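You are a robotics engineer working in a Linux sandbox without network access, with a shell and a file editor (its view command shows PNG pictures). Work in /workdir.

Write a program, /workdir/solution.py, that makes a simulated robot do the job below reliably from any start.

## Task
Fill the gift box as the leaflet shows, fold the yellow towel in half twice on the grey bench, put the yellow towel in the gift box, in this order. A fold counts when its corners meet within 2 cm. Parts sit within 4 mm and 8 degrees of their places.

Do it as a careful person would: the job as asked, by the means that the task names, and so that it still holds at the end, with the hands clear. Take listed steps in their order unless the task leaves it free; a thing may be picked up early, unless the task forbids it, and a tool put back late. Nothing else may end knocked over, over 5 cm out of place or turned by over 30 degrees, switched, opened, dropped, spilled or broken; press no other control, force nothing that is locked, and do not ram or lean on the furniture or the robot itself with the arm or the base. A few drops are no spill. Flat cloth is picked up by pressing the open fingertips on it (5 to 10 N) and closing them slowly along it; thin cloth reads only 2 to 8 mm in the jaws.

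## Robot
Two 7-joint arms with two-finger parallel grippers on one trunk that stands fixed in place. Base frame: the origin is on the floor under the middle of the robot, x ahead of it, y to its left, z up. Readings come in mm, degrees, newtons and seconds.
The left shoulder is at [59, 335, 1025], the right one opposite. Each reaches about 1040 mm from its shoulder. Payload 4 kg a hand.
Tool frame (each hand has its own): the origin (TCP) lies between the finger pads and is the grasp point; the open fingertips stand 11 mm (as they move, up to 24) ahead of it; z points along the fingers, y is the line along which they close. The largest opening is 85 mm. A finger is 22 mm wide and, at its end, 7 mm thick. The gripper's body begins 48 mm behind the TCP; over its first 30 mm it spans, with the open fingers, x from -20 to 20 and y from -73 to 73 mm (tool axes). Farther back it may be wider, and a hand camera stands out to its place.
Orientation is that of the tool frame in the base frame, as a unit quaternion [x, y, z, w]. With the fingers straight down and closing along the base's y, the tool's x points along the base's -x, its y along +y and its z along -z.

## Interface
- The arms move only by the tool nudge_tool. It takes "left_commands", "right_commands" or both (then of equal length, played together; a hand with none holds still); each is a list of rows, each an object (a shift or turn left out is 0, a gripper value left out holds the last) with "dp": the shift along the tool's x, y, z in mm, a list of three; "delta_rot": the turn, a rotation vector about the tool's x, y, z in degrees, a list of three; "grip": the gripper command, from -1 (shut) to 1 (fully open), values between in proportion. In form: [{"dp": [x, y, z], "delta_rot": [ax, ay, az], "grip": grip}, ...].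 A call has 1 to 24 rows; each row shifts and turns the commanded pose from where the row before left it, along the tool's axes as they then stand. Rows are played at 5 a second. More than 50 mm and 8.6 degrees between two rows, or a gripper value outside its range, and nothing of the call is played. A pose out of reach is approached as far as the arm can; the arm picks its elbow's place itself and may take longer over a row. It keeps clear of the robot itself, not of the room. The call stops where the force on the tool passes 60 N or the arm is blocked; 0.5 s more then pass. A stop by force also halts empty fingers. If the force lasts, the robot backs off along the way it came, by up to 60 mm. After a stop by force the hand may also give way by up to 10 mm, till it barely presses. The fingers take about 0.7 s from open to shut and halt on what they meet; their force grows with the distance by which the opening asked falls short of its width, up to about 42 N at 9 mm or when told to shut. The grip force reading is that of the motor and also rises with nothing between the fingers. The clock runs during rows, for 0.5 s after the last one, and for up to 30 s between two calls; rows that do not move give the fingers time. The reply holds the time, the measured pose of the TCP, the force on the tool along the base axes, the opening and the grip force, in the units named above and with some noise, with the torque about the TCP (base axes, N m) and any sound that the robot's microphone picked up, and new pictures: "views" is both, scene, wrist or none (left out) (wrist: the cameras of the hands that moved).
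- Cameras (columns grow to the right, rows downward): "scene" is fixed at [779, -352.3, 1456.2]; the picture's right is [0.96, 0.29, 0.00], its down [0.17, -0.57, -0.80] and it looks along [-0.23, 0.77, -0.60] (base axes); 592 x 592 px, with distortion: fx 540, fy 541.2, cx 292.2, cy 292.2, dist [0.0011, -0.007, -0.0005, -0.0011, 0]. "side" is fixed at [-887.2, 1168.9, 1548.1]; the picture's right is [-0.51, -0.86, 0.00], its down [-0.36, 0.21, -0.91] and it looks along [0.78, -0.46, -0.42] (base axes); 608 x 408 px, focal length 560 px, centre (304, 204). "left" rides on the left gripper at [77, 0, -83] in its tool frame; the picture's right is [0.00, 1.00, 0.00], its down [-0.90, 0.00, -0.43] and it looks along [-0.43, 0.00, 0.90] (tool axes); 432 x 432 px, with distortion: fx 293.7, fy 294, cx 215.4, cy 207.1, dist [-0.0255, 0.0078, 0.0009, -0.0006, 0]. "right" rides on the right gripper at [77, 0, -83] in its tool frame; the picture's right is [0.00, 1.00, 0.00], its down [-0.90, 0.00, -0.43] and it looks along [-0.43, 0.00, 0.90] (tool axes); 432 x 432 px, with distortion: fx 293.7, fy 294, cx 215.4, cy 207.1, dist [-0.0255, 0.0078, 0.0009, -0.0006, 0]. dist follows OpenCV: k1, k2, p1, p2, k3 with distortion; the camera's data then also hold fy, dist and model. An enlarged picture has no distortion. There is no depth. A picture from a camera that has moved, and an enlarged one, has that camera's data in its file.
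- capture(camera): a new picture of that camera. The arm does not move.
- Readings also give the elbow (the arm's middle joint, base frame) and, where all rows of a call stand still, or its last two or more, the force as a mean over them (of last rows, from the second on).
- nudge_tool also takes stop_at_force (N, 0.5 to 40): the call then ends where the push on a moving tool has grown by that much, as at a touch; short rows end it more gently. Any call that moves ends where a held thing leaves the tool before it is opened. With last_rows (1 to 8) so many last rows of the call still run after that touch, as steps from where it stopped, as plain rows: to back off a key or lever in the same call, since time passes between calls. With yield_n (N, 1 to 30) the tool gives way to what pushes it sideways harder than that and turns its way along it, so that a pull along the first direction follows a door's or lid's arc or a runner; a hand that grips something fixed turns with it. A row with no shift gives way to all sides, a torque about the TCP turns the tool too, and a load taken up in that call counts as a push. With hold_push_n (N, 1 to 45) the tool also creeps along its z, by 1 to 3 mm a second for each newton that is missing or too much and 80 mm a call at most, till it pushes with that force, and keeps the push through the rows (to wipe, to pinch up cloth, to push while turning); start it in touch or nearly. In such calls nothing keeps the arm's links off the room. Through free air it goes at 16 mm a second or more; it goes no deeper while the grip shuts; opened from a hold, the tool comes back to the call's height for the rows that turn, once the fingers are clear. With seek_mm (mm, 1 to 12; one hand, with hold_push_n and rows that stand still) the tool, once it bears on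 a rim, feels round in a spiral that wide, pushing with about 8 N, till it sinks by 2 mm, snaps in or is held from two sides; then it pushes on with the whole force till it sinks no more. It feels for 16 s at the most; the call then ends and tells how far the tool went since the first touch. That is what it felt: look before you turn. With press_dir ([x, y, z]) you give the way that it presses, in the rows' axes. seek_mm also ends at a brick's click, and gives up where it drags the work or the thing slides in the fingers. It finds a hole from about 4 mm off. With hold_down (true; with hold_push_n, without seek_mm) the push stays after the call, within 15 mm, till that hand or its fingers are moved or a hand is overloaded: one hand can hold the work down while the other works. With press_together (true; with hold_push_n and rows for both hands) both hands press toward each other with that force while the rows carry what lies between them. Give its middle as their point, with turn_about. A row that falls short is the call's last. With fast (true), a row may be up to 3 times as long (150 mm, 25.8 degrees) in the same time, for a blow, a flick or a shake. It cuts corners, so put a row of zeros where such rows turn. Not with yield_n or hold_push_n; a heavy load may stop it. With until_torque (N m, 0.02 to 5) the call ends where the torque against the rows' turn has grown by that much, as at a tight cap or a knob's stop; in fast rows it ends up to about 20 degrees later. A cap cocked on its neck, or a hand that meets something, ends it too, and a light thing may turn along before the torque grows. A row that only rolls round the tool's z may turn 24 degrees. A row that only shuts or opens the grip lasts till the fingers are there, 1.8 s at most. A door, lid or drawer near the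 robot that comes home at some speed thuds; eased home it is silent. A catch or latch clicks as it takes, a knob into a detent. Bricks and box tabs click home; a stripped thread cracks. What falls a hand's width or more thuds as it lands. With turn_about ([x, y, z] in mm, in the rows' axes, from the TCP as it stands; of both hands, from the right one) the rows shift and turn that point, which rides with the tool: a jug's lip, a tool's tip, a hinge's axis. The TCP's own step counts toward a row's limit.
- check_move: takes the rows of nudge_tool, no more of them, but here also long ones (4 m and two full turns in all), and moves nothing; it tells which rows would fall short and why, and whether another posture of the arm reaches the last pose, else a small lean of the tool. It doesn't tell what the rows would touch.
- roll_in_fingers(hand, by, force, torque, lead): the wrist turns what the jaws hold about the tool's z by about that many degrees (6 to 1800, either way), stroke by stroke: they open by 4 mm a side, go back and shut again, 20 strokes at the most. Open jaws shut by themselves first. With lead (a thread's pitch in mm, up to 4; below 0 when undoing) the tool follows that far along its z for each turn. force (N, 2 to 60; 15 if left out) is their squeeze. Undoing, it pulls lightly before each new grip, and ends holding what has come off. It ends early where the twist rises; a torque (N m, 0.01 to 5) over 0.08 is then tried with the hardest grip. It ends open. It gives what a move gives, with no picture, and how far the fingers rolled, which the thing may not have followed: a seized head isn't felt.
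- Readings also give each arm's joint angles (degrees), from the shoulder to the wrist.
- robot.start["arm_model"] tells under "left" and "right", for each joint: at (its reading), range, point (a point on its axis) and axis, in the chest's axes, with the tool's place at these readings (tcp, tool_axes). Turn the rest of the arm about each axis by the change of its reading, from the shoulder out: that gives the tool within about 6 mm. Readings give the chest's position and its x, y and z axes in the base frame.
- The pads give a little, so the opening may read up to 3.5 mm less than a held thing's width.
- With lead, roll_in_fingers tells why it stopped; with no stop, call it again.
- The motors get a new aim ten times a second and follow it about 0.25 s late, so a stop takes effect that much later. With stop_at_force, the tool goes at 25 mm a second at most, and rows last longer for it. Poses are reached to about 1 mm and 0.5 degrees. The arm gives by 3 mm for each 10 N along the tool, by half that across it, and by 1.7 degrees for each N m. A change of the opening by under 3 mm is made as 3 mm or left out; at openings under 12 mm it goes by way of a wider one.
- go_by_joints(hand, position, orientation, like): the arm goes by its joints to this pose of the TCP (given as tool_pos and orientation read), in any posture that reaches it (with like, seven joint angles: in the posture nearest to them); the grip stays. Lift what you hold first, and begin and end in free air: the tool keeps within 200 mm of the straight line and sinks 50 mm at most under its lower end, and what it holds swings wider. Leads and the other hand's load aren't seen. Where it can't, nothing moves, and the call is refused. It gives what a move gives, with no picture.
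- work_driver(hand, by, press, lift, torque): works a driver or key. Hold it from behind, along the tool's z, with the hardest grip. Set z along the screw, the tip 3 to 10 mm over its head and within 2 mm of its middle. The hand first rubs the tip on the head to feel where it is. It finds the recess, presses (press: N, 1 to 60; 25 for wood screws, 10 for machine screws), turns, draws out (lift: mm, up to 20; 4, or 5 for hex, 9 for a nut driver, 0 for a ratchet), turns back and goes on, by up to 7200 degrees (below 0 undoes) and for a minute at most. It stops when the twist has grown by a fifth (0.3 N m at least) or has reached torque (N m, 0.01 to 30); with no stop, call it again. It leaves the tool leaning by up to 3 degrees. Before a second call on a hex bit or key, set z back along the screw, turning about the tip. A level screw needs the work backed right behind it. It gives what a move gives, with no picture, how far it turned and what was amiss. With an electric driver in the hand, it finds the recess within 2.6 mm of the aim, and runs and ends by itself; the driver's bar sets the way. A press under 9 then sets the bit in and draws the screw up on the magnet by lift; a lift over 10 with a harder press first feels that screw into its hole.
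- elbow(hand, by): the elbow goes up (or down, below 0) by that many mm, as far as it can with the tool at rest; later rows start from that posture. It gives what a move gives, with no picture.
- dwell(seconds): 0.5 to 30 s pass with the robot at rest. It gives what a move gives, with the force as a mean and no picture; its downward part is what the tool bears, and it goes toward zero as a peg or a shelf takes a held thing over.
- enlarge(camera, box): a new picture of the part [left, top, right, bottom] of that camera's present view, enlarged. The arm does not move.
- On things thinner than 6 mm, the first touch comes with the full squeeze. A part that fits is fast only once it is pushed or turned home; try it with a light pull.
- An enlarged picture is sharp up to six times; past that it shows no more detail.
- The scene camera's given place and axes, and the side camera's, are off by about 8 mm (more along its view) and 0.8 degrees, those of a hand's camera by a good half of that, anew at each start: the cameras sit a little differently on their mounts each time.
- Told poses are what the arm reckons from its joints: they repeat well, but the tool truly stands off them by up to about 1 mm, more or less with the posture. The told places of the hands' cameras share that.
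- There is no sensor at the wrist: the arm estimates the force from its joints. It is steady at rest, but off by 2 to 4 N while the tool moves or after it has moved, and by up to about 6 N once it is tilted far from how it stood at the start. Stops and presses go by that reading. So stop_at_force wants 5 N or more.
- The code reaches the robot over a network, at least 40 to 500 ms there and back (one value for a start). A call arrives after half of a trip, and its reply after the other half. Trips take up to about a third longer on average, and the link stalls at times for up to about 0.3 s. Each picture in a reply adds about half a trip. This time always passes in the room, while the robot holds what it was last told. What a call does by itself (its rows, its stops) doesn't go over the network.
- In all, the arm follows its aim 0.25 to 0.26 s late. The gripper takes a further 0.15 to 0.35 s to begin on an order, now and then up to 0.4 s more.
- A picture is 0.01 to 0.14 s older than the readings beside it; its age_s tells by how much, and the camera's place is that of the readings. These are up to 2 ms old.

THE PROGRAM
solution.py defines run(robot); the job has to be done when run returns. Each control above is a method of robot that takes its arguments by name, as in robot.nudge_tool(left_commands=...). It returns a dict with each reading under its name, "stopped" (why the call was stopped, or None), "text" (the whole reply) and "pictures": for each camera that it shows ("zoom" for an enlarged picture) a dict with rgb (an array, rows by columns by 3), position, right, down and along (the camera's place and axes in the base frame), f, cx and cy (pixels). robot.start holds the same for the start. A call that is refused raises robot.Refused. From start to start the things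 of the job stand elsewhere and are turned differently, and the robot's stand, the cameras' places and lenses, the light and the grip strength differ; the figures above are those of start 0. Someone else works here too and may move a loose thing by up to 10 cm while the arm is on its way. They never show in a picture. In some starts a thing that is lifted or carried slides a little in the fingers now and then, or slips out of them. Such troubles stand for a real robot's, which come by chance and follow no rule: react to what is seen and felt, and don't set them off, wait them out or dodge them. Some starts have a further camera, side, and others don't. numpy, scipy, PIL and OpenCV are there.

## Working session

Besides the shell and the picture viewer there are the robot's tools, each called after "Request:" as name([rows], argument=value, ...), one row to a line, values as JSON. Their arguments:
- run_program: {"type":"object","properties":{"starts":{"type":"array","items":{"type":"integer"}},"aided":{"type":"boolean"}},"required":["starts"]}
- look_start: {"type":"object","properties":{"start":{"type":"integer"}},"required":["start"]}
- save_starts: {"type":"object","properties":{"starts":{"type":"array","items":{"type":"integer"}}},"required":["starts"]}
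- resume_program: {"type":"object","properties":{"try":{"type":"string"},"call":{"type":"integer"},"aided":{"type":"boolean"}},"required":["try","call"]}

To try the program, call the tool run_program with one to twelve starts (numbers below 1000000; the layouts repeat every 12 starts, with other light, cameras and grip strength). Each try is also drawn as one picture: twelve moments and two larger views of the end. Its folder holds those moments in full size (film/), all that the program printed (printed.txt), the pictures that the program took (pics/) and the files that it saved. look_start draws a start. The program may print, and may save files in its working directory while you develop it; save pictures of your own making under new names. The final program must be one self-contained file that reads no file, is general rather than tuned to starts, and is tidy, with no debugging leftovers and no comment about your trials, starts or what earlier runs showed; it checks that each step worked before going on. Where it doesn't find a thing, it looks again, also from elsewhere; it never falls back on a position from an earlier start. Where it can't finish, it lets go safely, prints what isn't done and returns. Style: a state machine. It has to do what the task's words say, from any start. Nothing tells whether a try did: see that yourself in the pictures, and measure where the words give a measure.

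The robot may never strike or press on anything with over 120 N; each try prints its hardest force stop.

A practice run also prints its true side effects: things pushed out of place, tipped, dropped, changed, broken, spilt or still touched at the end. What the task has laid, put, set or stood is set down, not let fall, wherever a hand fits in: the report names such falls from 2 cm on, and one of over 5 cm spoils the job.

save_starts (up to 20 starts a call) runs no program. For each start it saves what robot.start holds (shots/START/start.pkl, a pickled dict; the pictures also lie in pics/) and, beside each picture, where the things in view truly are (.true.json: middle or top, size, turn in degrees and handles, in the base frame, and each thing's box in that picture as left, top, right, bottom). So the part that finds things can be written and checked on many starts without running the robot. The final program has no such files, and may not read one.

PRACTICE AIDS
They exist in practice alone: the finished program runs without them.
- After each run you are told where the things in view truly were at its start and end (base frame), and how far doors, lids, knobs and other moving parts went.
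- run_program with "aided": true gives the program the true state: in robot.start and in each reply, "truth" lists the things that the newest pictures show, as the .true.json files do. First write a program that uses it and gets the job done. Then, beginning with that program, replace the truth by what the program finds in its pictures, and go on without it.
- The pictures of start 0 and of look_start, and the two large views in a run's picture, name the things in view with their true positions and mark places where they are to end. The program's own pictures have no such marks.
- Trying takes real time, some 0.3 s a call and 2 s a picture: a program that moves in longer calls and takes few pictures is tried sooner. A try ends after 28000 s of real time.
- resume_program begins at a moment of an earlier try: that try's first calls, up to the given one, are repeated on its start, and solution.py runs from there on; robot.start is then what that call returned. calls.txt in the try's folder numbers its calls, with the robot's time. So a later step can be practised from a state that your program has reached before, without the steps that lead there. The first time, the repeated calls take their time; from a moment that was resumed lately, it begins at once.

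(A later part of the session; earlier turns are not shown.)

```bash
cd /workdir/dev; for f in lib.py lg cl cc t_v.py t_cv.py fake.py; do echo "#### $f"; cat $f; done; ls ../runs | tail -20; cat ../shots/0/pics/*scene*.true.json | head -c 3000
```

```text
#### lib.py
import pickle, glob, json, sys, os
def load(*mods):
    g = sys._getframe(1).f_globals
    for m in mods: exec(compile(open(f'/workdir/dev/{m}.py').read(), m, 'exec'), g)
def pic(path):
    import cv2, numpy as np
    d = json.load(open(path[:-4] + '.json')); d['rgb'] = cv2.imread(path)[..., ::-1].copy(); return d
def views(run, cam=None):
    """(call number, picture dict, reply) of each captured picture of a run"""
    d = glob.glob(f'/workdir/runs/{run}')[0]; log = pickle.load(open(d + '/log.pkl', 'rb'))
    acc = {}
    for i, (n, k, r) in enumerate(log): acc = {**acc, **r}; log[i] = (n, k, acc)
    caps = [(i, c, r) for i, (n, k, r) in enumerate(log) if i for c in r['pictures']]
    fs = sorted(glob.glob(d + '/pics/*.png'), key=lambda f: int(os.path.basename(f).split('_')[0]))[-len(caps):]
    return {i: (pic(f), r) for f, (i, c, r) in zip(fs, caps) if cam in (None, c)}
def wrist(V, k, m, cam='left'):
    g = sys._getframe(1).f_globals; base = g['BENCH'].inverse(); p, r = V[k]
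    return g['View'](p, cam, base, m, base * g['Pose'](r[cam + '_tool_pos'], g['Rotation'].from_quat(r[cam + '_orientation']).as_matrix()))
def things(s):
    T = {}
    for f in sorted(glob.glob(f'/workdir/shots/{s}/pics/*.true.json')):
        for t in json.load(open(f))['things']:
            if 'centre' in t: T[t['name'].split()[0]] = t
    return T
def data30(s):
    """overview, calibration, survey views, zooms {name: [views]} of run 030"""
    import numpy as np
    g = sys._getframe(1).f_globals; base = g['BENCH'].inverse(); m = np.zeros(6)
    V = views(f'030_start{s}'); names = [l.split()[3] for l in open(f'/workdir/runs/030_start{s}/log.txt') if 'ZOOM' in l]; full, zooms = [], {}
    for k in sorted(V):
        p, r = V[k]; T = base * g['Pose'](r['left_tool_pos'], g['Rotation'].from_quat(r['left_orientation']).as_matrix())
        if p['f'] < 300: full.append(g['View'](p, 'left', base, m, T))
        else: zooms.setdefault(names.pop(0), []).append(g['View'](p, 'left', base, m, T, full[-1]))
    return full[:2], full[2:7], full[7:], zooms
def replay(run):
    """{call: View} of a run's left/right pictures, with the calibrated mount taken from the log"""
    import numpy as np, re
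    g = sys._getframe(1).f_globals; base = g['BENCH'].inverse(); m = np.zeros(6); out = {}; whole = {}
    for l in open(f'/workdir/runs/{run}/log.txt'):
        if 'CALIB' in l: a, b = re.findall(r'\[([^\[\]]*)\]', l)[-2:]; m[:3] = eval(a); m[3:] = np.radians(eval(b)) / 10
    for l in open(f'/workdir/runs/{run}/log.txt'):
        if 'MOUNTED' in l: m[:] = eval(l[l.index('MOUNTED') + 8:])
    log = pickle.load(open(f'/workdir/runs/{run}/log.pkl', 'rb'))
    for k, (p, r) in views(run).items():
        cam = log[k][1].get('camera'); hand = cam in ('left', 'right')
        T = base * g['Pose'](r[cam + '_tool_pos'], g['Rotation'].from_quat(r[cam + '_orientation']).as_matrix()) if hand else None
        out[k] = g['View'](p, cam, base, m if cam == 'left' else np.zeros(6), T, whole.get(cam) if log[k][0] == 'enlarge' else None, r[cam + '_width'] if hand else None)
        out[k].truth = {t['name'].split()[0]: t for t in r.get('truth', []) if 'centre' in t}
        if log[k][0] != 'enlarge': whole[cam] = out[k]
    return out

def recal(V):
    """recalibrates the mount of a replay with the present box model"""
    g = sys._getframe(1).f_globals; base = g['BENCH'].inverse(); cal = [V[k] for k in sorted(V) if k <= 19][-5:]; t = cal[-1].truth['gift']
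    return g['fit_box'](cal, g['Pose'](g['at_height'](base.apply(t['centre']), 0), g['turn'](g['UP'], t['yaw'] + 45.)), lambda v, b: v.inside(v.project(b.apply(g['EDGE_POINTS'])), 6) & ~g['sample'](g['behind_fingers'](v).astype('f'), v.project(b.apply(g['EDGE_POINTS']))[None])[0].astype(bool), True, (6., 3., 1.5, 1.))[0]
#### lg
#!/bin/bash
r=$1; shift; cd /workdir
for d in $(ls -d runs/${r}_*); do echo == $d; grep -v '  \. \|^  File\|^    \|^$\|^Traceback' $d/log.txt | grep "${1:-.}" | sed 's/\.0\b//g; s/, /,/g' | cut -c1-${2:-170}; done
#### cl
#!/usr/bin/env python3
"""cl RUNDIR from to : compact call list in the bench frame"""
import sys; sys.path.insert(0,'/workdir/dev')
from lib import *
load('m_geo','d_exp')
log=pickle.load(open(glob.glob(f'/workdir/runs/{sys.argv[1]}')[0]+'/log.pkl','rb'))
for i,(n,k,r) in enumerate(log):
    if not int(sys.argv[2])<=i<=int(sys.argv[3]): continue
    o=f"{i} {r.get('clock',0):.1f} {n[:5]} "
    for h in('left','right'):
        if h+'_commands' in k or k.get('hand')==h:
            R=BENCH.R.T@Rotation.from_quat(r[h+'_orientation']).as_matrix()
            o+=f"{h[0].upper()}{BENCH.local(r[h+'_tool_pos']).round().astype(int).tolist()} ln{angle_between(R[:,2],-UP):.0f} w{r[h+'_width']} J{[round(a) for a in r[h+'_joint angles']]} ".replace(', ',',')
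            if len(sys.argv)>4: o+=f"F{(BENCH.R.T@r[h+'_force']).round().astype(int).tolist()} "
    b=[t for t in r.get('truth',[]) if t['name']=='gift box' and 'centre' in t]
    print(o,(r.get('stopped') or '')[:90],b and BENCH.local(b[0]['centre']).round().astype(int)[:2].tolist() or '')
#### cc
#!/usr/bin/env python3
"""cc RUNDIR from to : calls with fingertips and true towel corners (bench frame)"""
import sys; sys.path.insert(0,'/workdir/dev')
from lib import *
load('m_geo','d_exp')
log=pickle.load(open(glob.glob(f'/workdir/runs/{sys.argv[1]}')[0]+'/log.pkl','rb'))
I=lambda x: str(np.round(x).astype(int).tolist()).replace(' ','')
for i,(n,k,r) in enumerate(log):
    if not int(sys.argv[2])<=i<=int(sys.argv[3]): continue
    o=f"{i} {r.get('clock',0):.0f} {n[:3]} "
    for h in('left','right'):
        if h+'_commands' in k or k.get('hand')==h:
            R=BENCH.R.T@Rotation.from_quat(r[h+'_orientation']).as_matrix(); p=BENCH.local(r[h+'_tool_pos'])+R@[np.clip(-63*R[2,0],-11,11),0,24]
            o+=f"{h[0].upper()}{I(p)} w{r[h+'_width']:.1f} "
    b=[t for t in r.get('truth',[]) if t['name']=='yellow towel' and 'own_corners' in t]
    print(o,(r.get('stopped') or '')[:7],I(BENCH.local(b[0]['own_corners'])) if b else '')
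#### t_v.py
from lib import *
load('m_geo','m_kin','m_rig','d_exp','m_col','m_out','m_box','m_part','m_hand'); from mont import mont
ims=[]
for a in sys.argv[3:]:
    run,ks=a.split(':'); V=replay(run)
    for k in ks.split(','):
        v=V[max(i for i in V if i<=int(k))]; im=v.rgb[...,::-1].copy(); cv2.putText(im,f'{run[-2:]}:{k}',(3,20),0,.7,(0,255,255),2); ims.append(im)
mont(ims,'/workdir/v/a.png',int(sys.argv[1]),int(sys.argv[2]))
#### t_cv.py
from lib import *
load('m_geo','m_kin','m_rig','d_exp','m_col','m_out','m_box','m_part','m_hand'); from mont import mont
ims=[]
for a in sys.argv[3:]:
    run,sel=a.split(':'); V=replay(run); log=pickle.load(open(f'/workdir/runs/{run}/log.pkl','rb'))
    ks=[k for k in sorted(V) if log[k][0]=='enlarge'] if sel=='z' else [max(i for i in V if i<=int(k)) for k in sel.split(',')]
    for k in ks:
        v=V[k]; im=v.rgb[...,::-1].copy(); T=[t for t in log[k][2].get('truth',[]) if 'yellow' in t['name'] and 'own_corners' in t]
        for i,c in enumerate(BENCH.local(T[0]['own_corners']) if T else []):
            p=tuple(v.project(c).round().astype(int)); cv2.circle(im,p,2,(0,0,255),1); cv2.putText(im,str(i),(p[0]+4,p[1]-3),0,.4,(255,0,0),1)
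        cv2.putText(im,f'{run[-2:]}:{k}',(3,20),0,.6,(255,255,0),2); ims.append(im)
mont(ims,'/workdir/v/a.png',int(sys.argv[1]),int(sys.argv[2]))
#### fake.py
"""kinematic stand-in for the robot: checks that the arms can follow the rows"""
from lib import *
load('m_geo','m_kin','m_rig','d_exp','m_col','m_out','m_box','m_part','m_hand','m_cloth')
def note(*a): pass
class Fake:
    class Refused(Exception): pass
    def __init__(s,n):
        s.start=pickle.load(open(f'/workdir/shots/{n}/start.pkl','rb')); s.r={k:v for k,v in s.start.items()}
        s.r['truth']=json.load(open(f'/workdir/shots/{n}/pics/000_scene.true.json'))['things']; s.start['truth']=s.r['truth']
        s.K={h:Kinematics(s.start['arm_model'][h],Pose(s.start['chest position'])) for h in('left','right')}
        s.P={h:Pose(s.r[h+'_tool_pos'],Rotation.from_quat(s.r[h+'_orientation']).as_matrix()) for h in s.K}; s.t=0; s.tag=''
    def put(s,h,P,q):
        s.P[h]=P; s.r[h+'_tool_pos']=P.p; s.r[h+'_orientation']=Rotation.from_matrix(P.R).as_quat(); s.r[h+'_joint angles']=q; s.r[h+'_width']=5
    def gap(s):
        A,Bb=[np.vstack([k[0],k[1].backed(60).p]) for k in (s.K[h].skeleton(s.r[h+'_joint angles']) for h in('left','right'))]
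        f=lambda X:np.vstack([np.linspace(X[i],X[i+1],12) for i in range(3)])
        return np.linalg.norm(f(A)[:,None]-f(Bb)[None],axis=2).min()
    def nudge_tool(s,left_commands=None,right_commands=None,**kw):
        runs={}
        for h,rows in(('left',left_commands),('right',right_commands)):
            if not rows: continue
            ps=[s.P[h]]
            for r in rows: ps.append(ps[-1]*Pose(r.get('dp',[0,0,0]),from_rotvec(np.radians(r.get('delta_rot',[0,0,0])))))
            f=s.K[h].follow(ps,np.array(s.r[h+'_joint angles']),True)
            if f is None: print('  FAIL',s.tag,h,BENCH.local(ps[-1].p).round(),[int(s.K[h].follow([p]) is not None) for p in ps],np.round(s.r[h+'_joint angles'])); f=(0,[s.K[h].follow([ps[-1]])[1][0]]*len(ps))
            runs[h]=(ps,f[1]); 
        g=1e9;sl=1e9
        for i in range(len(ps)):
            for h,(p,q) in runs.items(): s.put(h,p[i],q[i]); sl=min(sl,s.K[h].slack(q[i]))
            g=min(g,s.gap())
        s.t+=len(ps)*.2+.6
        if g<120 or sl<3: print('  tight',s.tag,'gap',round(g),'slack',round(sl),str({h:(BENCH.local(s.P[h].p).round().astype(int).tolist(),np.round(s.r[h+'_joint angles']).astype(int).tolist()) for h in s.P}).replace(', ',','))
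        return dict(s.r,stopped=None)
    def go_by_joints(s,hand,position,orientation,like):
        print('  swing',s.tag,hand,BENCH.local(position).round(),np.round(like)); s.t+=4
        s.put(hand,Pose(position,Rotation.from_quat(orientation).as_matrix()),np.array(like)); return dict(s.r,stopped=None)
030_start2
030_start4
030_start6
030_start8
030_start9
031_start0
031_start2
031_start3
031_start5
031_start6
031_start9
032_start12
032_start14
032_start17
032_start19
032_start20
032_start21
033_start11
034_start1
035_start1
{"time_s": 0.0, "things": [{"name": "gift box", "centre": [738.0, 257.0, 758.0], "size": [290.0, 270.0, 36.0], "yaw": 33.0, "tilt": 0, "foot_top_z": [740.0, 776.0], "box": [268, 342, 497, 519]}, {"name": "orange souvenir cup", "centre": [350.0, 728.0, 780.0], "size": [42.0, 41.0, 62.0], "yaw": -128.0, "tilt": 0, "foot_top_z": [749.0, 811.0], "box": [244, 217, 261, 247]}, {"name": "green sticker roll", "centre": [271.0, 662.0, 772.0], "size": [43.0, 43.0, 46.0], "yaw": -164.0, "tilt": 0, "foot_top_z": [749.0, 795.0], "box": [203, 231, 222, 257]}, {"name": "purple pin box", "centre": [140.0, 599.0, 755.0], "size": [40.0, 30.0, 50.0], "yaw": -57.0, "tilt": 90, "foot_top_z": [740.0, 770.0], "box": [141, 244, 165, 265]}, {"name": "pink bead box", "centre": [412.0, 661.0, 770.0], "size": [44.0, 20.0, 60.0], "yaw": -128.0, "tilt": 0, "foot_top_z": [740.0, 800.0], "box": [258, 239, 277, 269]}, {"name": "red face paint stick", "centre": [474.0, 711.0, 749.0], "size": [19.0, 19.0, 70.0], "yaw": 45.0, "tilt": 90, "foot_top_z": [736.0, 762.0], "box": [289, 245, 309, 266]}, {"name": "blue face paint stick", "centre": [225.0, 592.0, 784.0], "size": [19.0, 19.0, 70.0], "yaw": 169.0, "tilt": 0, "foot_top_z": [749.0, 819.0], "box": [176, 237, 188, 266]}, {"name":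 "black face paint stick", "centre": [307.0, 552.0, 775.0], "size": [19.0, 19.0, 70.0], "yaw": -155.0, "tilt": 0, "foot_top_z": [740.0, 810.0], "box": [202, 255, 213, 285]}, {"name": "teal face paint stick", "centre": [289.0, 747.0, 784.0], "size": [19.0, 19.0, 70.0], "yaw": -62.0, "tilt": 0, "foot_top_z": [749.0, 819.0], "box": [228, 210, 237, 238]}, {"name": "yellow towel", "centre": [533.0, 498.0, 769.0], "corners": [[490.0, 398.0, 751.0], [619.0, 561.0, 750.0], [575.0, 604.0, 756.0], [445.0, 489.0, 768.0]], "top_z": 819.0, "own_corners": [[469.0, 410.0, 744.0], [542.0, 488.0, 742.0], [575.0, 604.0, 756.0], [504.0, 439.0, 800.0]], "lies_open": 0.16, "box": [253, 276, 344, 342]}, {"name": "grey bench", "top": [912.0, 361.0, 740.0], "size": [1800.0, 780.0], "yaw": -45.0}, {"name": "gift box", "top": [779.0, 284.0, 744.0], "size": [182.0, 260.0], "yaw": 33.0}, {"name": "keepsake board", "centre": [308.0, 689.0, 751.0], "size": [130.0, 270.0, 23.0], "yaw": -45.0, "tilt": 0, "foot_top_z": [740.0, 763.0], "box": [171, 225, 291, 278]}]}
```

View /workdir/start0/pics/000_scene.png

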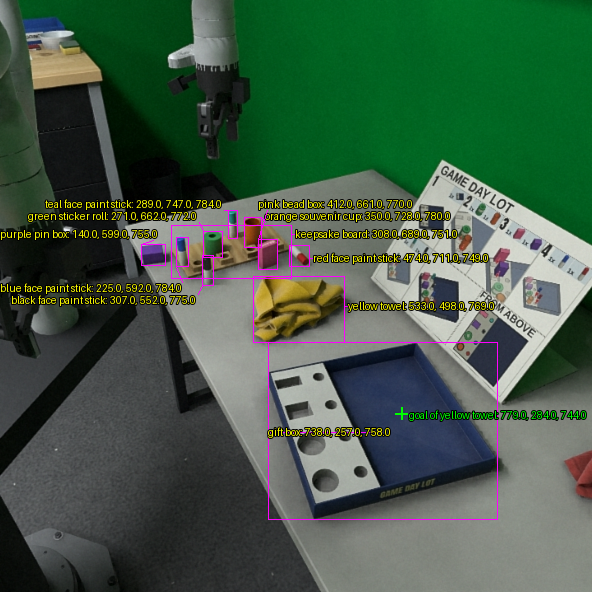

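```bash
cd /workdir/dev; python3 t_cv.py 3 500 035_start1:z; grep -v '  \. ' ../runs/035_start1/log.txt | cut -c1-200; grep -v '  \. ' ../runs/034_start1/log.txt | cut -c1-200
```

```text
[1 0.0] MOUNTED [4.9774, 4.0327, -3.0233, -0.0062, 0.0022, 0.0009]
[2 0.0] START 0  [[214,43,3],[201,32,3],[-71,54,8],[-63,48,3]]
[8 244.7] PINCH left w 10.8 [190.0, 219.0, 4.0] lean 6.6 c0[-7, -171, -1]
[8 244.7] PINCH right w 7.2 [180.0, 48.0, 4.0] lean 21.7 c0[2, 0, -1]
[8 244.7] PINCH 245 L[190,219,4]w10.8 R[180,48,4]w7.2 [[182,49,3],[184,36,25],[-69,56,8],[-61,50,3]]
[9 245.9] AT 246 L[177,218,21]w10.4 R[168,42,18]w6.4 [[170,43,17],[170,30,38],[-71,56,8],[-63,51,3]]
[10 248.4] AT 248 L[87,227,98]w10.4 R[75,52,101]w6.4 [[78,53,100],[77,39,121],[-71,56,8],[-63,51,3]]
[11 250.7] AT 251 L[-7,233,35]w10.4 R[-23,58,36]w6.4 [[-22,59,35],[-18,46,57],[-74,56,8],[-66,50,3]]
[13 254.5] OPEN 254  [[-65,63,29],[-78,51,18],[-77,54,7],[-69,51,3]]
[13 254.5] GAP2 01:[-13,-12] 32:[-8,3] 03:[-4,-12] 12:[1,3] 02:[-12,-9] 13:[10,0] worst 18
[33 291.9] PINCH left w 12.7 [-13.0, 90.0, 11.0] lean 16.5 c3[-35, -30, 4]
[33 291.9] PINCH 292 L[-13,90,11]w12.7 [[-60,95,48],[-70,69,45],[-64,64,30],[-48,60,15]]
[34 295.8] LIFT 296 L[-5,211,266]w12.0 [[-51,234,298],[-67,213,304],[-60,196,288],[-45,185,280]]
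[35 299.2] OVER 299 L[463,269,292]w11.6 [[414,278,308],[401,257,300],[417,248,284],[433,241,282]]
[36 303.4] DOWN 303 L[461,122,37]w11.6 [[413,131,68],[401,109,67],[409,101,45],[421,95,33]]
[38 306.5] LAID 306  [[407,92,27],[395,85,20],[400,92,12],[405,93,7]]
[38 306.5] GAP3 01:[-12,-6] 32:[-6,-1] 03:[-1,1] 12:[5,6] 02:[-7,0] 13:[11,8] worst 14
[39 306.5] real 211.6
[5 147.4] FINDBOX [(0.6, 284), (0.1, 260), (0.06, 191)]
[5 147.4] BOX [417.8, 179.5, 0.0] -0.9
[20 171.0] CALIB [1.0, 0.88, 0.96, 0.68, 0.93] [423.9, 172.2, 0.2] -1.0 [5.0, 4.0, -3.0] [-3.5, 1.3, 0.5]
[25 181.1] START 181  [[209,92,9],[221,32,3],[-57,25,3],[-58,115,8]]
[31 198.0] PINCH left w 4.4 [-41.0, 34.0, 3.0] lean 2.4 c2[-15, -1, 2]
[31 198.0] PINCH right w 4.4 [208.0, 42.0, 2.0] lean 5.8 c1[10, -1, 3]
[31 198.0] PINCH 198 L[-41,34,3]w4.4 R[208,42,2]w4.4 [[209,78,10],[218,41,5],[-56,34,5],[-57,97,8]]
[33 206.0] DRAG 206 L[-48,256,228]w4.0 R[202,255,228]w4.0 [[213,44,3],[212,254,228],[-63,256,230],[-63,49,3]]
[34 207.6] DOWN 208 L[-48,272,180]w4.0 R[201,272,180]w4.0 [[214,44,3],[211,271,180],[-63,273,183],[-63,49,3]]
[36 209.8] (190, 160) 210 L[-39,240,160]w4.0 R[210,217,160]w4.0 [[214,44,3],[220,215,160],[-54,241,163],[-63,49,3]]
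[38 213.0] (120, 100) 213 L[-48,171,99]w4.0 R[201,149,99]w4.0 [[214,44,3],[211,146,100],[-62,172,102],[-63,49,3]]
[40 215.8] (75, 55) 216 L[-52,126,55]w4.0 R[198,104,56]w4.0 [[214,44,3],[207,102,57],[-66,127,58],[-63,49,3]]
[42 217.8] (45, 32) 218 L[-53,96,32]w4.0 R[196,74,32]w4.0 [[214,44,3],[205,73,33],[-67,97,34],[-63,49,3]]
[44 219.4] (27, 22) 219 L[-55,80,22]w4.0 R[194,57,22]w4.0 [[214,43,3],[204,54,23],[-69,81,25],[-63,49,3]]
[46 223.7] OPEN 224  [[214,43,3],[201,32,3],[-71,54,8],[-63,48,3]]
[46 223.7] GAP1 01:[-13,-11] 32:[-8,6] worst 17
[49 229.4] real 200.7
```

View /workdir/v/a.png

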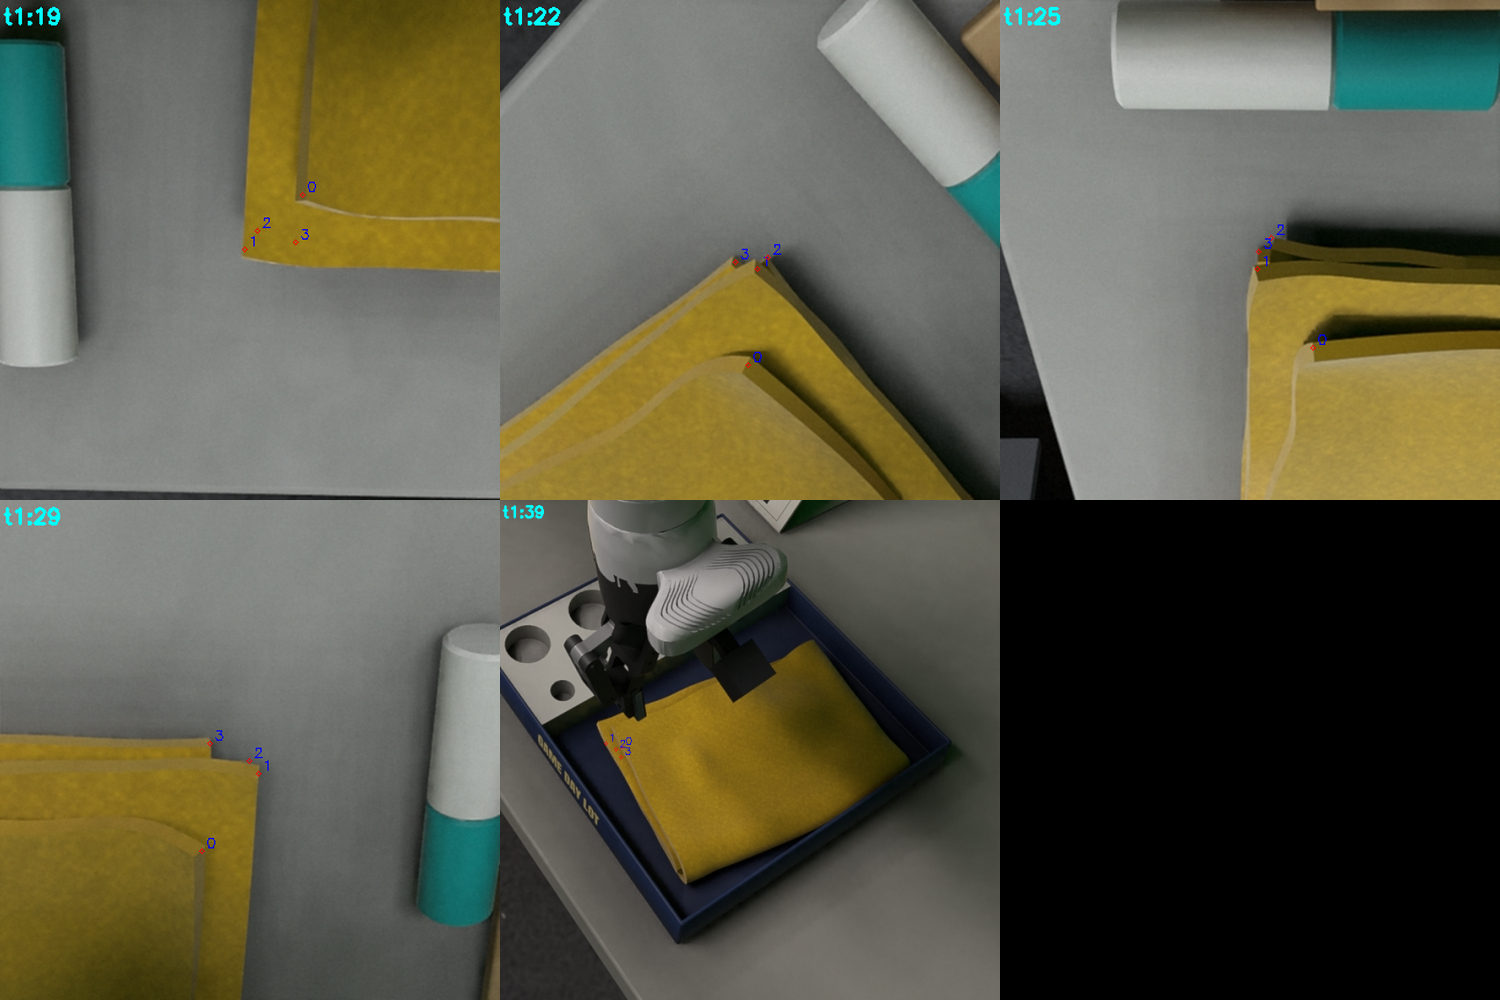

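```bash
cd /workdir/dev; ./lg 028 'PINCH\|TROUBLE\|TAUT\|TIPS\|HEM\|MIDDLE\|real' 230
```

```text
== runs/028_start1
[0 0] MIDDLE 76.9 [-140.1,276.9]
[3 7.5] TIPS (71,300 f1.7 d421 c2[7,-9,9]) (15,154 f2.2 d344 c1[109,36,-1]) (142,84 f5.2 d225 c0[-20,-5,-1]) (164,217 f10.3 d318 c1[-41,-27,-1]) (136,315 f0.3 d412 c2[-58,-23,9])
[7 16.6] PINCH left w 0 [123,285,16] lean 0.6 c2[-43,22,4]
[7 16.6] TROUBLE the towel slipped from the fingers
[11 23.7] TIPS (62,294 f0.5 d420 c2[7,-11,13]) (7,136 f2.7 d338 c1[111,41,-1]) (146,70 f5.8 d214 c0[-19,-7,2]) (158,203 f12.6 d308 c1[-40,-27,-1]) (128,291 f1.9 d393 c2[-59,-8,13])
[15 33.3] PINCH left w 2.9 [79,268,11] lean 0.4 c2[-8,-2,7]
[23 47.9] TIPS (165,-9 f3.8 d170 c0[-2,5,6])
[27 64.9] PINCH right w 4.8 [158,6,0] lean 2.2 c0[4,-7,11]
[30 75.4] TAUT 372.9 454.9 None 2.9 4.4 [[216,54,449],[-94,22,218],[-240,58,446],[104,51,247]]
[37 90.6] TIPS (-73,54 f0.3 d364 c1[5,-3,-1]) (115,77 f0.6 d209 c3[5,-4,-1])
[41 100.8] PINCH left w 4.4 [121,103,3] lean 15.1 c3[13,-11,3]
[44 111] TAUT 190 234.1 stopped 4 3.6 [[215,54,450],[240,72,82],[-34,56,69],[-20,61,438]]
[52 128.6] TIPS (-65,312 f0.2 d503 c3[2,-159,4]) (-69,66 f0.5 d367 c2[3,-4,-1]) (206,61 f0.5 d187 c1[5,-4,-1]) (218,292 f2.5 d375 c0[-16,-174,6])
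[52 128.6] HEM [[-70.1,61.7,4],[206.5,57.1,4]]
[59 140.5] TIPS (-65,274 f0.4 d476 c3[7,-159,4]) (-60,29 f0.1 d349 c2[3,-4,-1]) (211,34 f2.5 d170 c1[10,-2,-1]) (213,269 f2.1 d355 c0[-4,-176,5])
[59 140.5] HEM [[-59.4,25.3,4],[216.5,31.8,4]]
[65 158.7] PINCH left w 6.4 [-45,41,3] lean 2.4 c2[-8,-1,5]
[65 158.7] PINCH right w 4.4 [202,49,3] lean 6.6 c1[16,-2,4]
[69 170.3] HEM [[-64,49],[215,26]] [[203,27,3],[214,120,108],[-54,125,110],[-70,46,3]]
[81 197.1] PINCH left w 7.5 [182,215,7] lean 6.9 c0[0,-181,-4]
[81 197.1] PINCH right w 7.2 [175,48,3] lean 21.5 c0[7,-14,0]
[92 222] PINCH left w 12.7 [-24,80,10] lean 16 c2[-27,-15,0]
[100 239.3] real 767.4
== runs/028_start10
[0 0] MIDDLE 66.6 [-240,266.6]
[3 7.3] TIPS (-59,315 f5.4 d495 c2[2,2,-1]) (-135,212 f8 d479 c3[60,-39,59]) (-136,164 f0.9 d455 c3[62,10,59]) (3,93 f1.2 d311 c0[-33,4,-1]) (22,140 f9.6 d323 c0[-52,-42,-1])
[7 18.3] PINCH left w 4.8 [-118,161,6] lean 0.5 c3[24,34,26]
[15 31.1] TIPS (76,63 f0.2 d244 c1[0,6,-1])
[19 42.4] PINCH right w 3.6 [75,83,0] lean 19.1 c1[2,-8,14]
[23 55.4] TAUT 295.3 453.7 None 4 3.6 [[-65,94,271],[208,47,452],[21,126,351],[-238,112,438]]
[30 68.6] TIPS (-118,136 f0 d364 c0[4,-2,-1])
[36 76.8] TIPS (-183,292 f1.1 d562 c3[23,-52,20]) (-118,136 f0.3 d427 c0[4,-2,-1])
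[40 87.8] PINCH left w 4 [-111,151,2] lean 0.3 c0[-5,-12,11]
[48 101.9] TIPS (67,18 f0.1 d232 c2[2,6,-1])
[52 111.5] PINCH right w 4 [86,40,2] lean 11.1 c2[1,-8,2]
[56 123.8] TAUT 330.7 456.2 None 4 4 [[-255,54,450],[130,60,334],[210,51,439],[-56,63,306]]
[63 138.8] TIPS (-105,91 f0.2 d365 c3[6,-1,-1]) (141,161 f0.4 d129 c1[6,-1,-1])
[69 147.4] TIPS (-213,334 f0.2 d612 c0[-18,-10,15]) (-104,91 f0.3 d398 c3[5,-2,-1]) (141,160 f0.1 d275 c1[5,-1,-1]) (207,305 f5.4 d389 c2[42,-71,28])
[73 158.4] PINCH left w 4 [135,175,2] lean 0.5 c1[7,-20,3]
[81 172.5] TIPS (110,23 f0.2 d206 c3[2,5,-1])
[85 184.1] PINCH right w 3.6 [105,41,1] lean 11.3 c3[3,-12,9]
[89 196.5] TAUT 333.3 455.9 None 3.6 3.1 [[74,66,229],[-249,50,429],[-15,28,331],[214,48,446]]
[96 211.2] TIPS (78,69 f0.1 d230 c0[5,-1,-1])
[100 220.9] PINCH left w 4 [87,97,2] lean 15 c0[11,-10,2]
[103 230.4] TAUT 206 234.9 stopped 3.6 2.9 [[-29,63,439],[-62,127,75],[194,90,45],[209,46,447]]
[108 243.7] real 977.3
== runs/028_start11
[0 0] MIDDLE 14.2 [-189.6,214.2]
[3 7.2] TIPS (90,149 f0.7 d266 c3[6,4,-1]) (125,187 f15.3 d287 c0[6,2,-1]) (154,201 f6.4 d294 c0[-24,-12,-1])
[7 18.3] PINCH left w 3.7 [85,164,3] lean 0.2 c3[8,-18,4]
[15 31.2] TIPS (47,15 f0.5 d209 c1[-1,1,0])
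[19 41.3] PINCH right w 4.1 [43,34,1] lean 12.2 c1[2,-14,14]
[22 51.7] TAUT 340.7 456.2 None 3.7 3.7 [[-91,51,299],[160,44,448],[24,54,231],[-310,48,445]]
[29 65.2] TIPS (32,69 f0 d227 c2[7,3,-1])
[33 74.1] PINCH left w 3.7 [41,98,3] lean 14.6 c2[10,-10,0]
[36 82.4] TAUT 203.7 238.5 stopped 3.3 3.7 [[156,107,55],[149,41,445],[-89,63,435],[-98,133,67]]
[44 98] TIPS (-138,289 f1 d492 c2[21,-125,8]) (-145,28 f0.2 d368 c3[7,2,-1]) (133,12 f0 d164 c0[6,3,-1]) (150,281 f0.5 d366 c1[-6,-142,5])
[44 98] HEM [[-145.2,23.7,4],[131.9,10,4]]
[50 114] PINCH left w 4.1 [-130,37,3] lean 2.5 c3[-7,-1,1]
[50 114] PINCH right w 4.4 [118,28,2] lean 5.7 c0[19,-2,3]
[54 124.8] HEM [[-113,-15],[167,-15]] [[158,122,101],[171,-7,3],[-106,-18,0],[-117,126,107]]
[66 149.6] PINCH left w 8.1 [117,173,6] lean 7 c0[10,-176,11]
[66 149.6] PINCH right w 7.8 [121,3,4] lean 21.9 c1[11,-7,-2]
[77 175.4] PINCH left w 9.2 [-85,15,8] lean 28.6 c2[-26,-6,-2]
[85 191.2] real 748.4
== runs/028_start5
[0 0] MIDDLE 20.4 [-196.6,220.4]
[3 7.3] TIPS (74,333 f0.8 d430 c2[-2,-10,9]) (160,119 f6.7 d226 c0[-31,-7,0]) (177,147 f9.8 d247 c0[-49,-35,0])
[7 15.2] PINCH left w 4.1 [93,308,14] lean 0.2 c2[-12,-4,10]
[15 26.3] TIPS (97,5 f6.5 d180 c0[-13,-17,-1])
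[19 35.6] PINCH right w 7.5 [74,8,2] lean 7.3 c0[5,-19,8]
[22 44.9] TAUT 364.2 456.3 None 3.5 6.7 [[166,44,438],[-144,51,225],[-301,54,449],[65,50,279]]
[29 59] TIPS (-115,64 f0.4 d348 c1[1,0,-1]) (91,104 f0.6 d173 c3[-2,1,-1])
[33 66.1] PINCH left w 0 [98,124,16] lean 14.6 c3[-11,-24,-13]
[33 66.1] TROUBLE the towel slipped from the fingers
[42 82.7] TIPS (-115,65 f0.4 d358 c1[2,-1,-1]) (91,103 f0.5 d234 c3[-3,0,1]) (70,305 f1.9 d405 c0[-106,-128,16])
[46 107.3] PINCH left w 0 [-112,81,4] lean 0.4 c1[-2,-19,-2]
[46 107.3] TROUBLE the towel slipped from the fingers
[50 113.4] TIPS (-115,64 f0.4 d358 c1[2,-2,-1]) (85,97 f0.2 d234 c3[-2,2,1]) (71,301 f1.9 d402 c0[-108,-124,15])
[54 128.6] PINCH left w 4.3 [81,113,2] lean 0.5 c3[5,-14,8]
[62 140.5] TIPS (17,12 f0.2 d234 c1[7,-4,-1])
[66 149.2] PINCH right w 4.1 [32,33,3] lean 13.3 c1[2,-18,3]
[70 159.8] TAUT 335.3 456 None 2.9 3.5 [[-116,88,284],[168,42,434],[39,58,225],[-302,54,449]]
[77 173.4] TIPS (73,62 f0.4 d213 c2[-1,1,-1])
[81 181.4] PINCH left w 4.1 [81,91,2] lean 14.5 c2[12,-11,2]
[84 189.7] TAUT 190 227.8 stopped 3.5 3.5 [[126,184,109],[148,46,431],[-75,66,439],[-76,126,76]]
[89 202.6] real 734.3
== runs/028_start6
[0 0] MIDDLE 25.9 [-189.6,225.9]
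[3 7.7] TIPS (81,125 f19.1 d256 c0[1,-8,-1]) (110,131 f5.8 d249 c0[-28,-14,-1]) (134,265 f11.5 d356 c1[-48,-37,-2])
[7 17.9] PINCH left w 12.2 [101,145,7] lean 0.6 c0[-2,-15,-5]
[13 30.9] TIPS (-44,48 f0.7 d297 c2[3,-1,-1]) (110,73 f0.7 d209 c1[-108,-2,7])
[17 40.6] PINCH right w 4 [-22,70,3] lean 22.5 c2[0,-11,2]
[21 56.6] TAUT 237.9 449.4 None 9.7 4 [[-293,63,429],[-14,101,275],[165,47,438],[-201,80,336]]
[28 72] TIPS (7,166 f0.4 d208 c1[3,-8,2])
[32 82.3] PINCH left w 6.1 [24,195,2] lean 14.6 c1[10,-11,4]
[35 91.7] TAUT 190 221.4 stopped 4.7 4 [[-69,119,74],[-58,63,439],[163,48,437],[189,136,97]]
[43 109.8] TIPS (-119,306 f0.9 d499 c1[19,-159,4]) (-105,65 f0.4 d353 c0[4,-8,-1]) (176,79 f0.1 d195 c3[1,-7,-1]) (169,320 f1.6 d402 c2[-5,-191,11])
[43 109.8] HEM [[-104.3,60.8,4],[176.6,76.5,4]]
[50 121.4] TIPS (-121,258 f1.9 d467 c1[14,-160,4]) (-115,16 f0.2 d348 c0[4,-7,-1]) (166,23 f0.1 d163 c3[2,-7,-1]) (162,261 f0.3 d348 c2[-6,-188,11])
[50 121.4] HEM [[-114.5,12.1,4],[165.4,19.5,4]]
[56 143.7] PINCH left w 6.8 [-100,27,3] lean 2.3 c0[-7,-2,5]
[56 143.7] PINCH right w 9.4 [151,36,2] lean 5.8 c3[13,-2,3]
[56 143.7] TROUBLE the near edge of the towel is not a single layer
[62 156.3] TIPS (-109,270 f3.6 d468 c0[3,-13,7]) (-124,142 f1.8 d402 c1[17,22,11]) (174,144 f1.3 d244 c2[-13,15,13]) (170,273 f0.3 d357 c3[-2,-16,12])
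[66 166.6] PINCH left w 3.6 [154,245,6] lean 0.1 c3[7,-2,8]
[75 183.6] TIPS 
[75 183.6] TROUBLE no end of the towel lies free
[78 191.6] real 683.4
== runs/028_start8
[0 0] MIDDLE 0.6 [-297,200.6]
[3 7.3] TIPS (-154,242 f2.4 d462 c1[109,16,-2]) (-65,159 f14 d348 c0[29,-7,-1]) (-9,160 f3.5 d314 c0[-26,-8,-1]) (-11,298 f10.6 d422 c1[-34,-40,-2])
[7 17.3] PINCH left w 0 [-133,230,-1] lean 0.3 c1[88,28,3]
[7 17.3] TROUBLE the towel slipped from the fingers
[11 23.6] TIPS (-146,257 f2.4 d467 c1[100,0,-2]) (-65,158 f12.7 d347 c0[31,-6,-1]) (-9,159 f3 d313 c0[-25,-7,-1]) (-10,292 f5.8 d416 c1[-35,-35,-2])
[15 33.4] PINCH left w 0 [-125,236,1] lean 0.6 c1[80,22,1]
[15 33.4] TROUBLE the towel slipped from the fingers
[19 40.6] TIPS (-80,102 f0.5 d328 c3[5,4,5]) (-1,163 f2.1 d312 c0[-25,-10,1])
[23 55.1] PINCH left w 3.5 [-83,119,2] lean 0.3 c3[5,-14,9]
[31 68.2] TIPS (-2,18 f0.6 d234 c1[-8,1,3])
[35 77.2] PINCH right w 4.5 [15,40,2] lean 15.2 c1[1,-6,6]
[39 89.3] TAUT 328.9 453.8 None 3.5 3.8 [[-180,57,221],[141,50,442],[69,44,376],[-320,54,450]]
[46 102.5] TIPS (-162,71 f0 d366 c0[5,3,-1])
[52 110] TIPS (-162,71 f0.3 d384 c0[5,3,-1]) (150,234 f7.4 d323 c2[-59,-24,5])
[56 122.4] PINCH left w 4.5 [-59,240,3] lean 0.4 c2[134,-32,6]
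[62 134.5] TIPS (-5,88 f4.7 d267 c2[-5,-2,4]) (19,94 f5 d256 c2[-29,-8,4]) (89,102 f6.7 d227 c1[-6,-3,5])
[66 144] PINCH right w 6.4 [13,109,-0] lean 27.5 c2[2,-14,8]
[70 155.3] TAUT 190 300.2 stopped 4.5 6.4 [[-178,19,281],[45,109,383],[136,44,445],[-142,109,221]]
[78 168.7] TIPS 
[81 173.6] real 613.8
```

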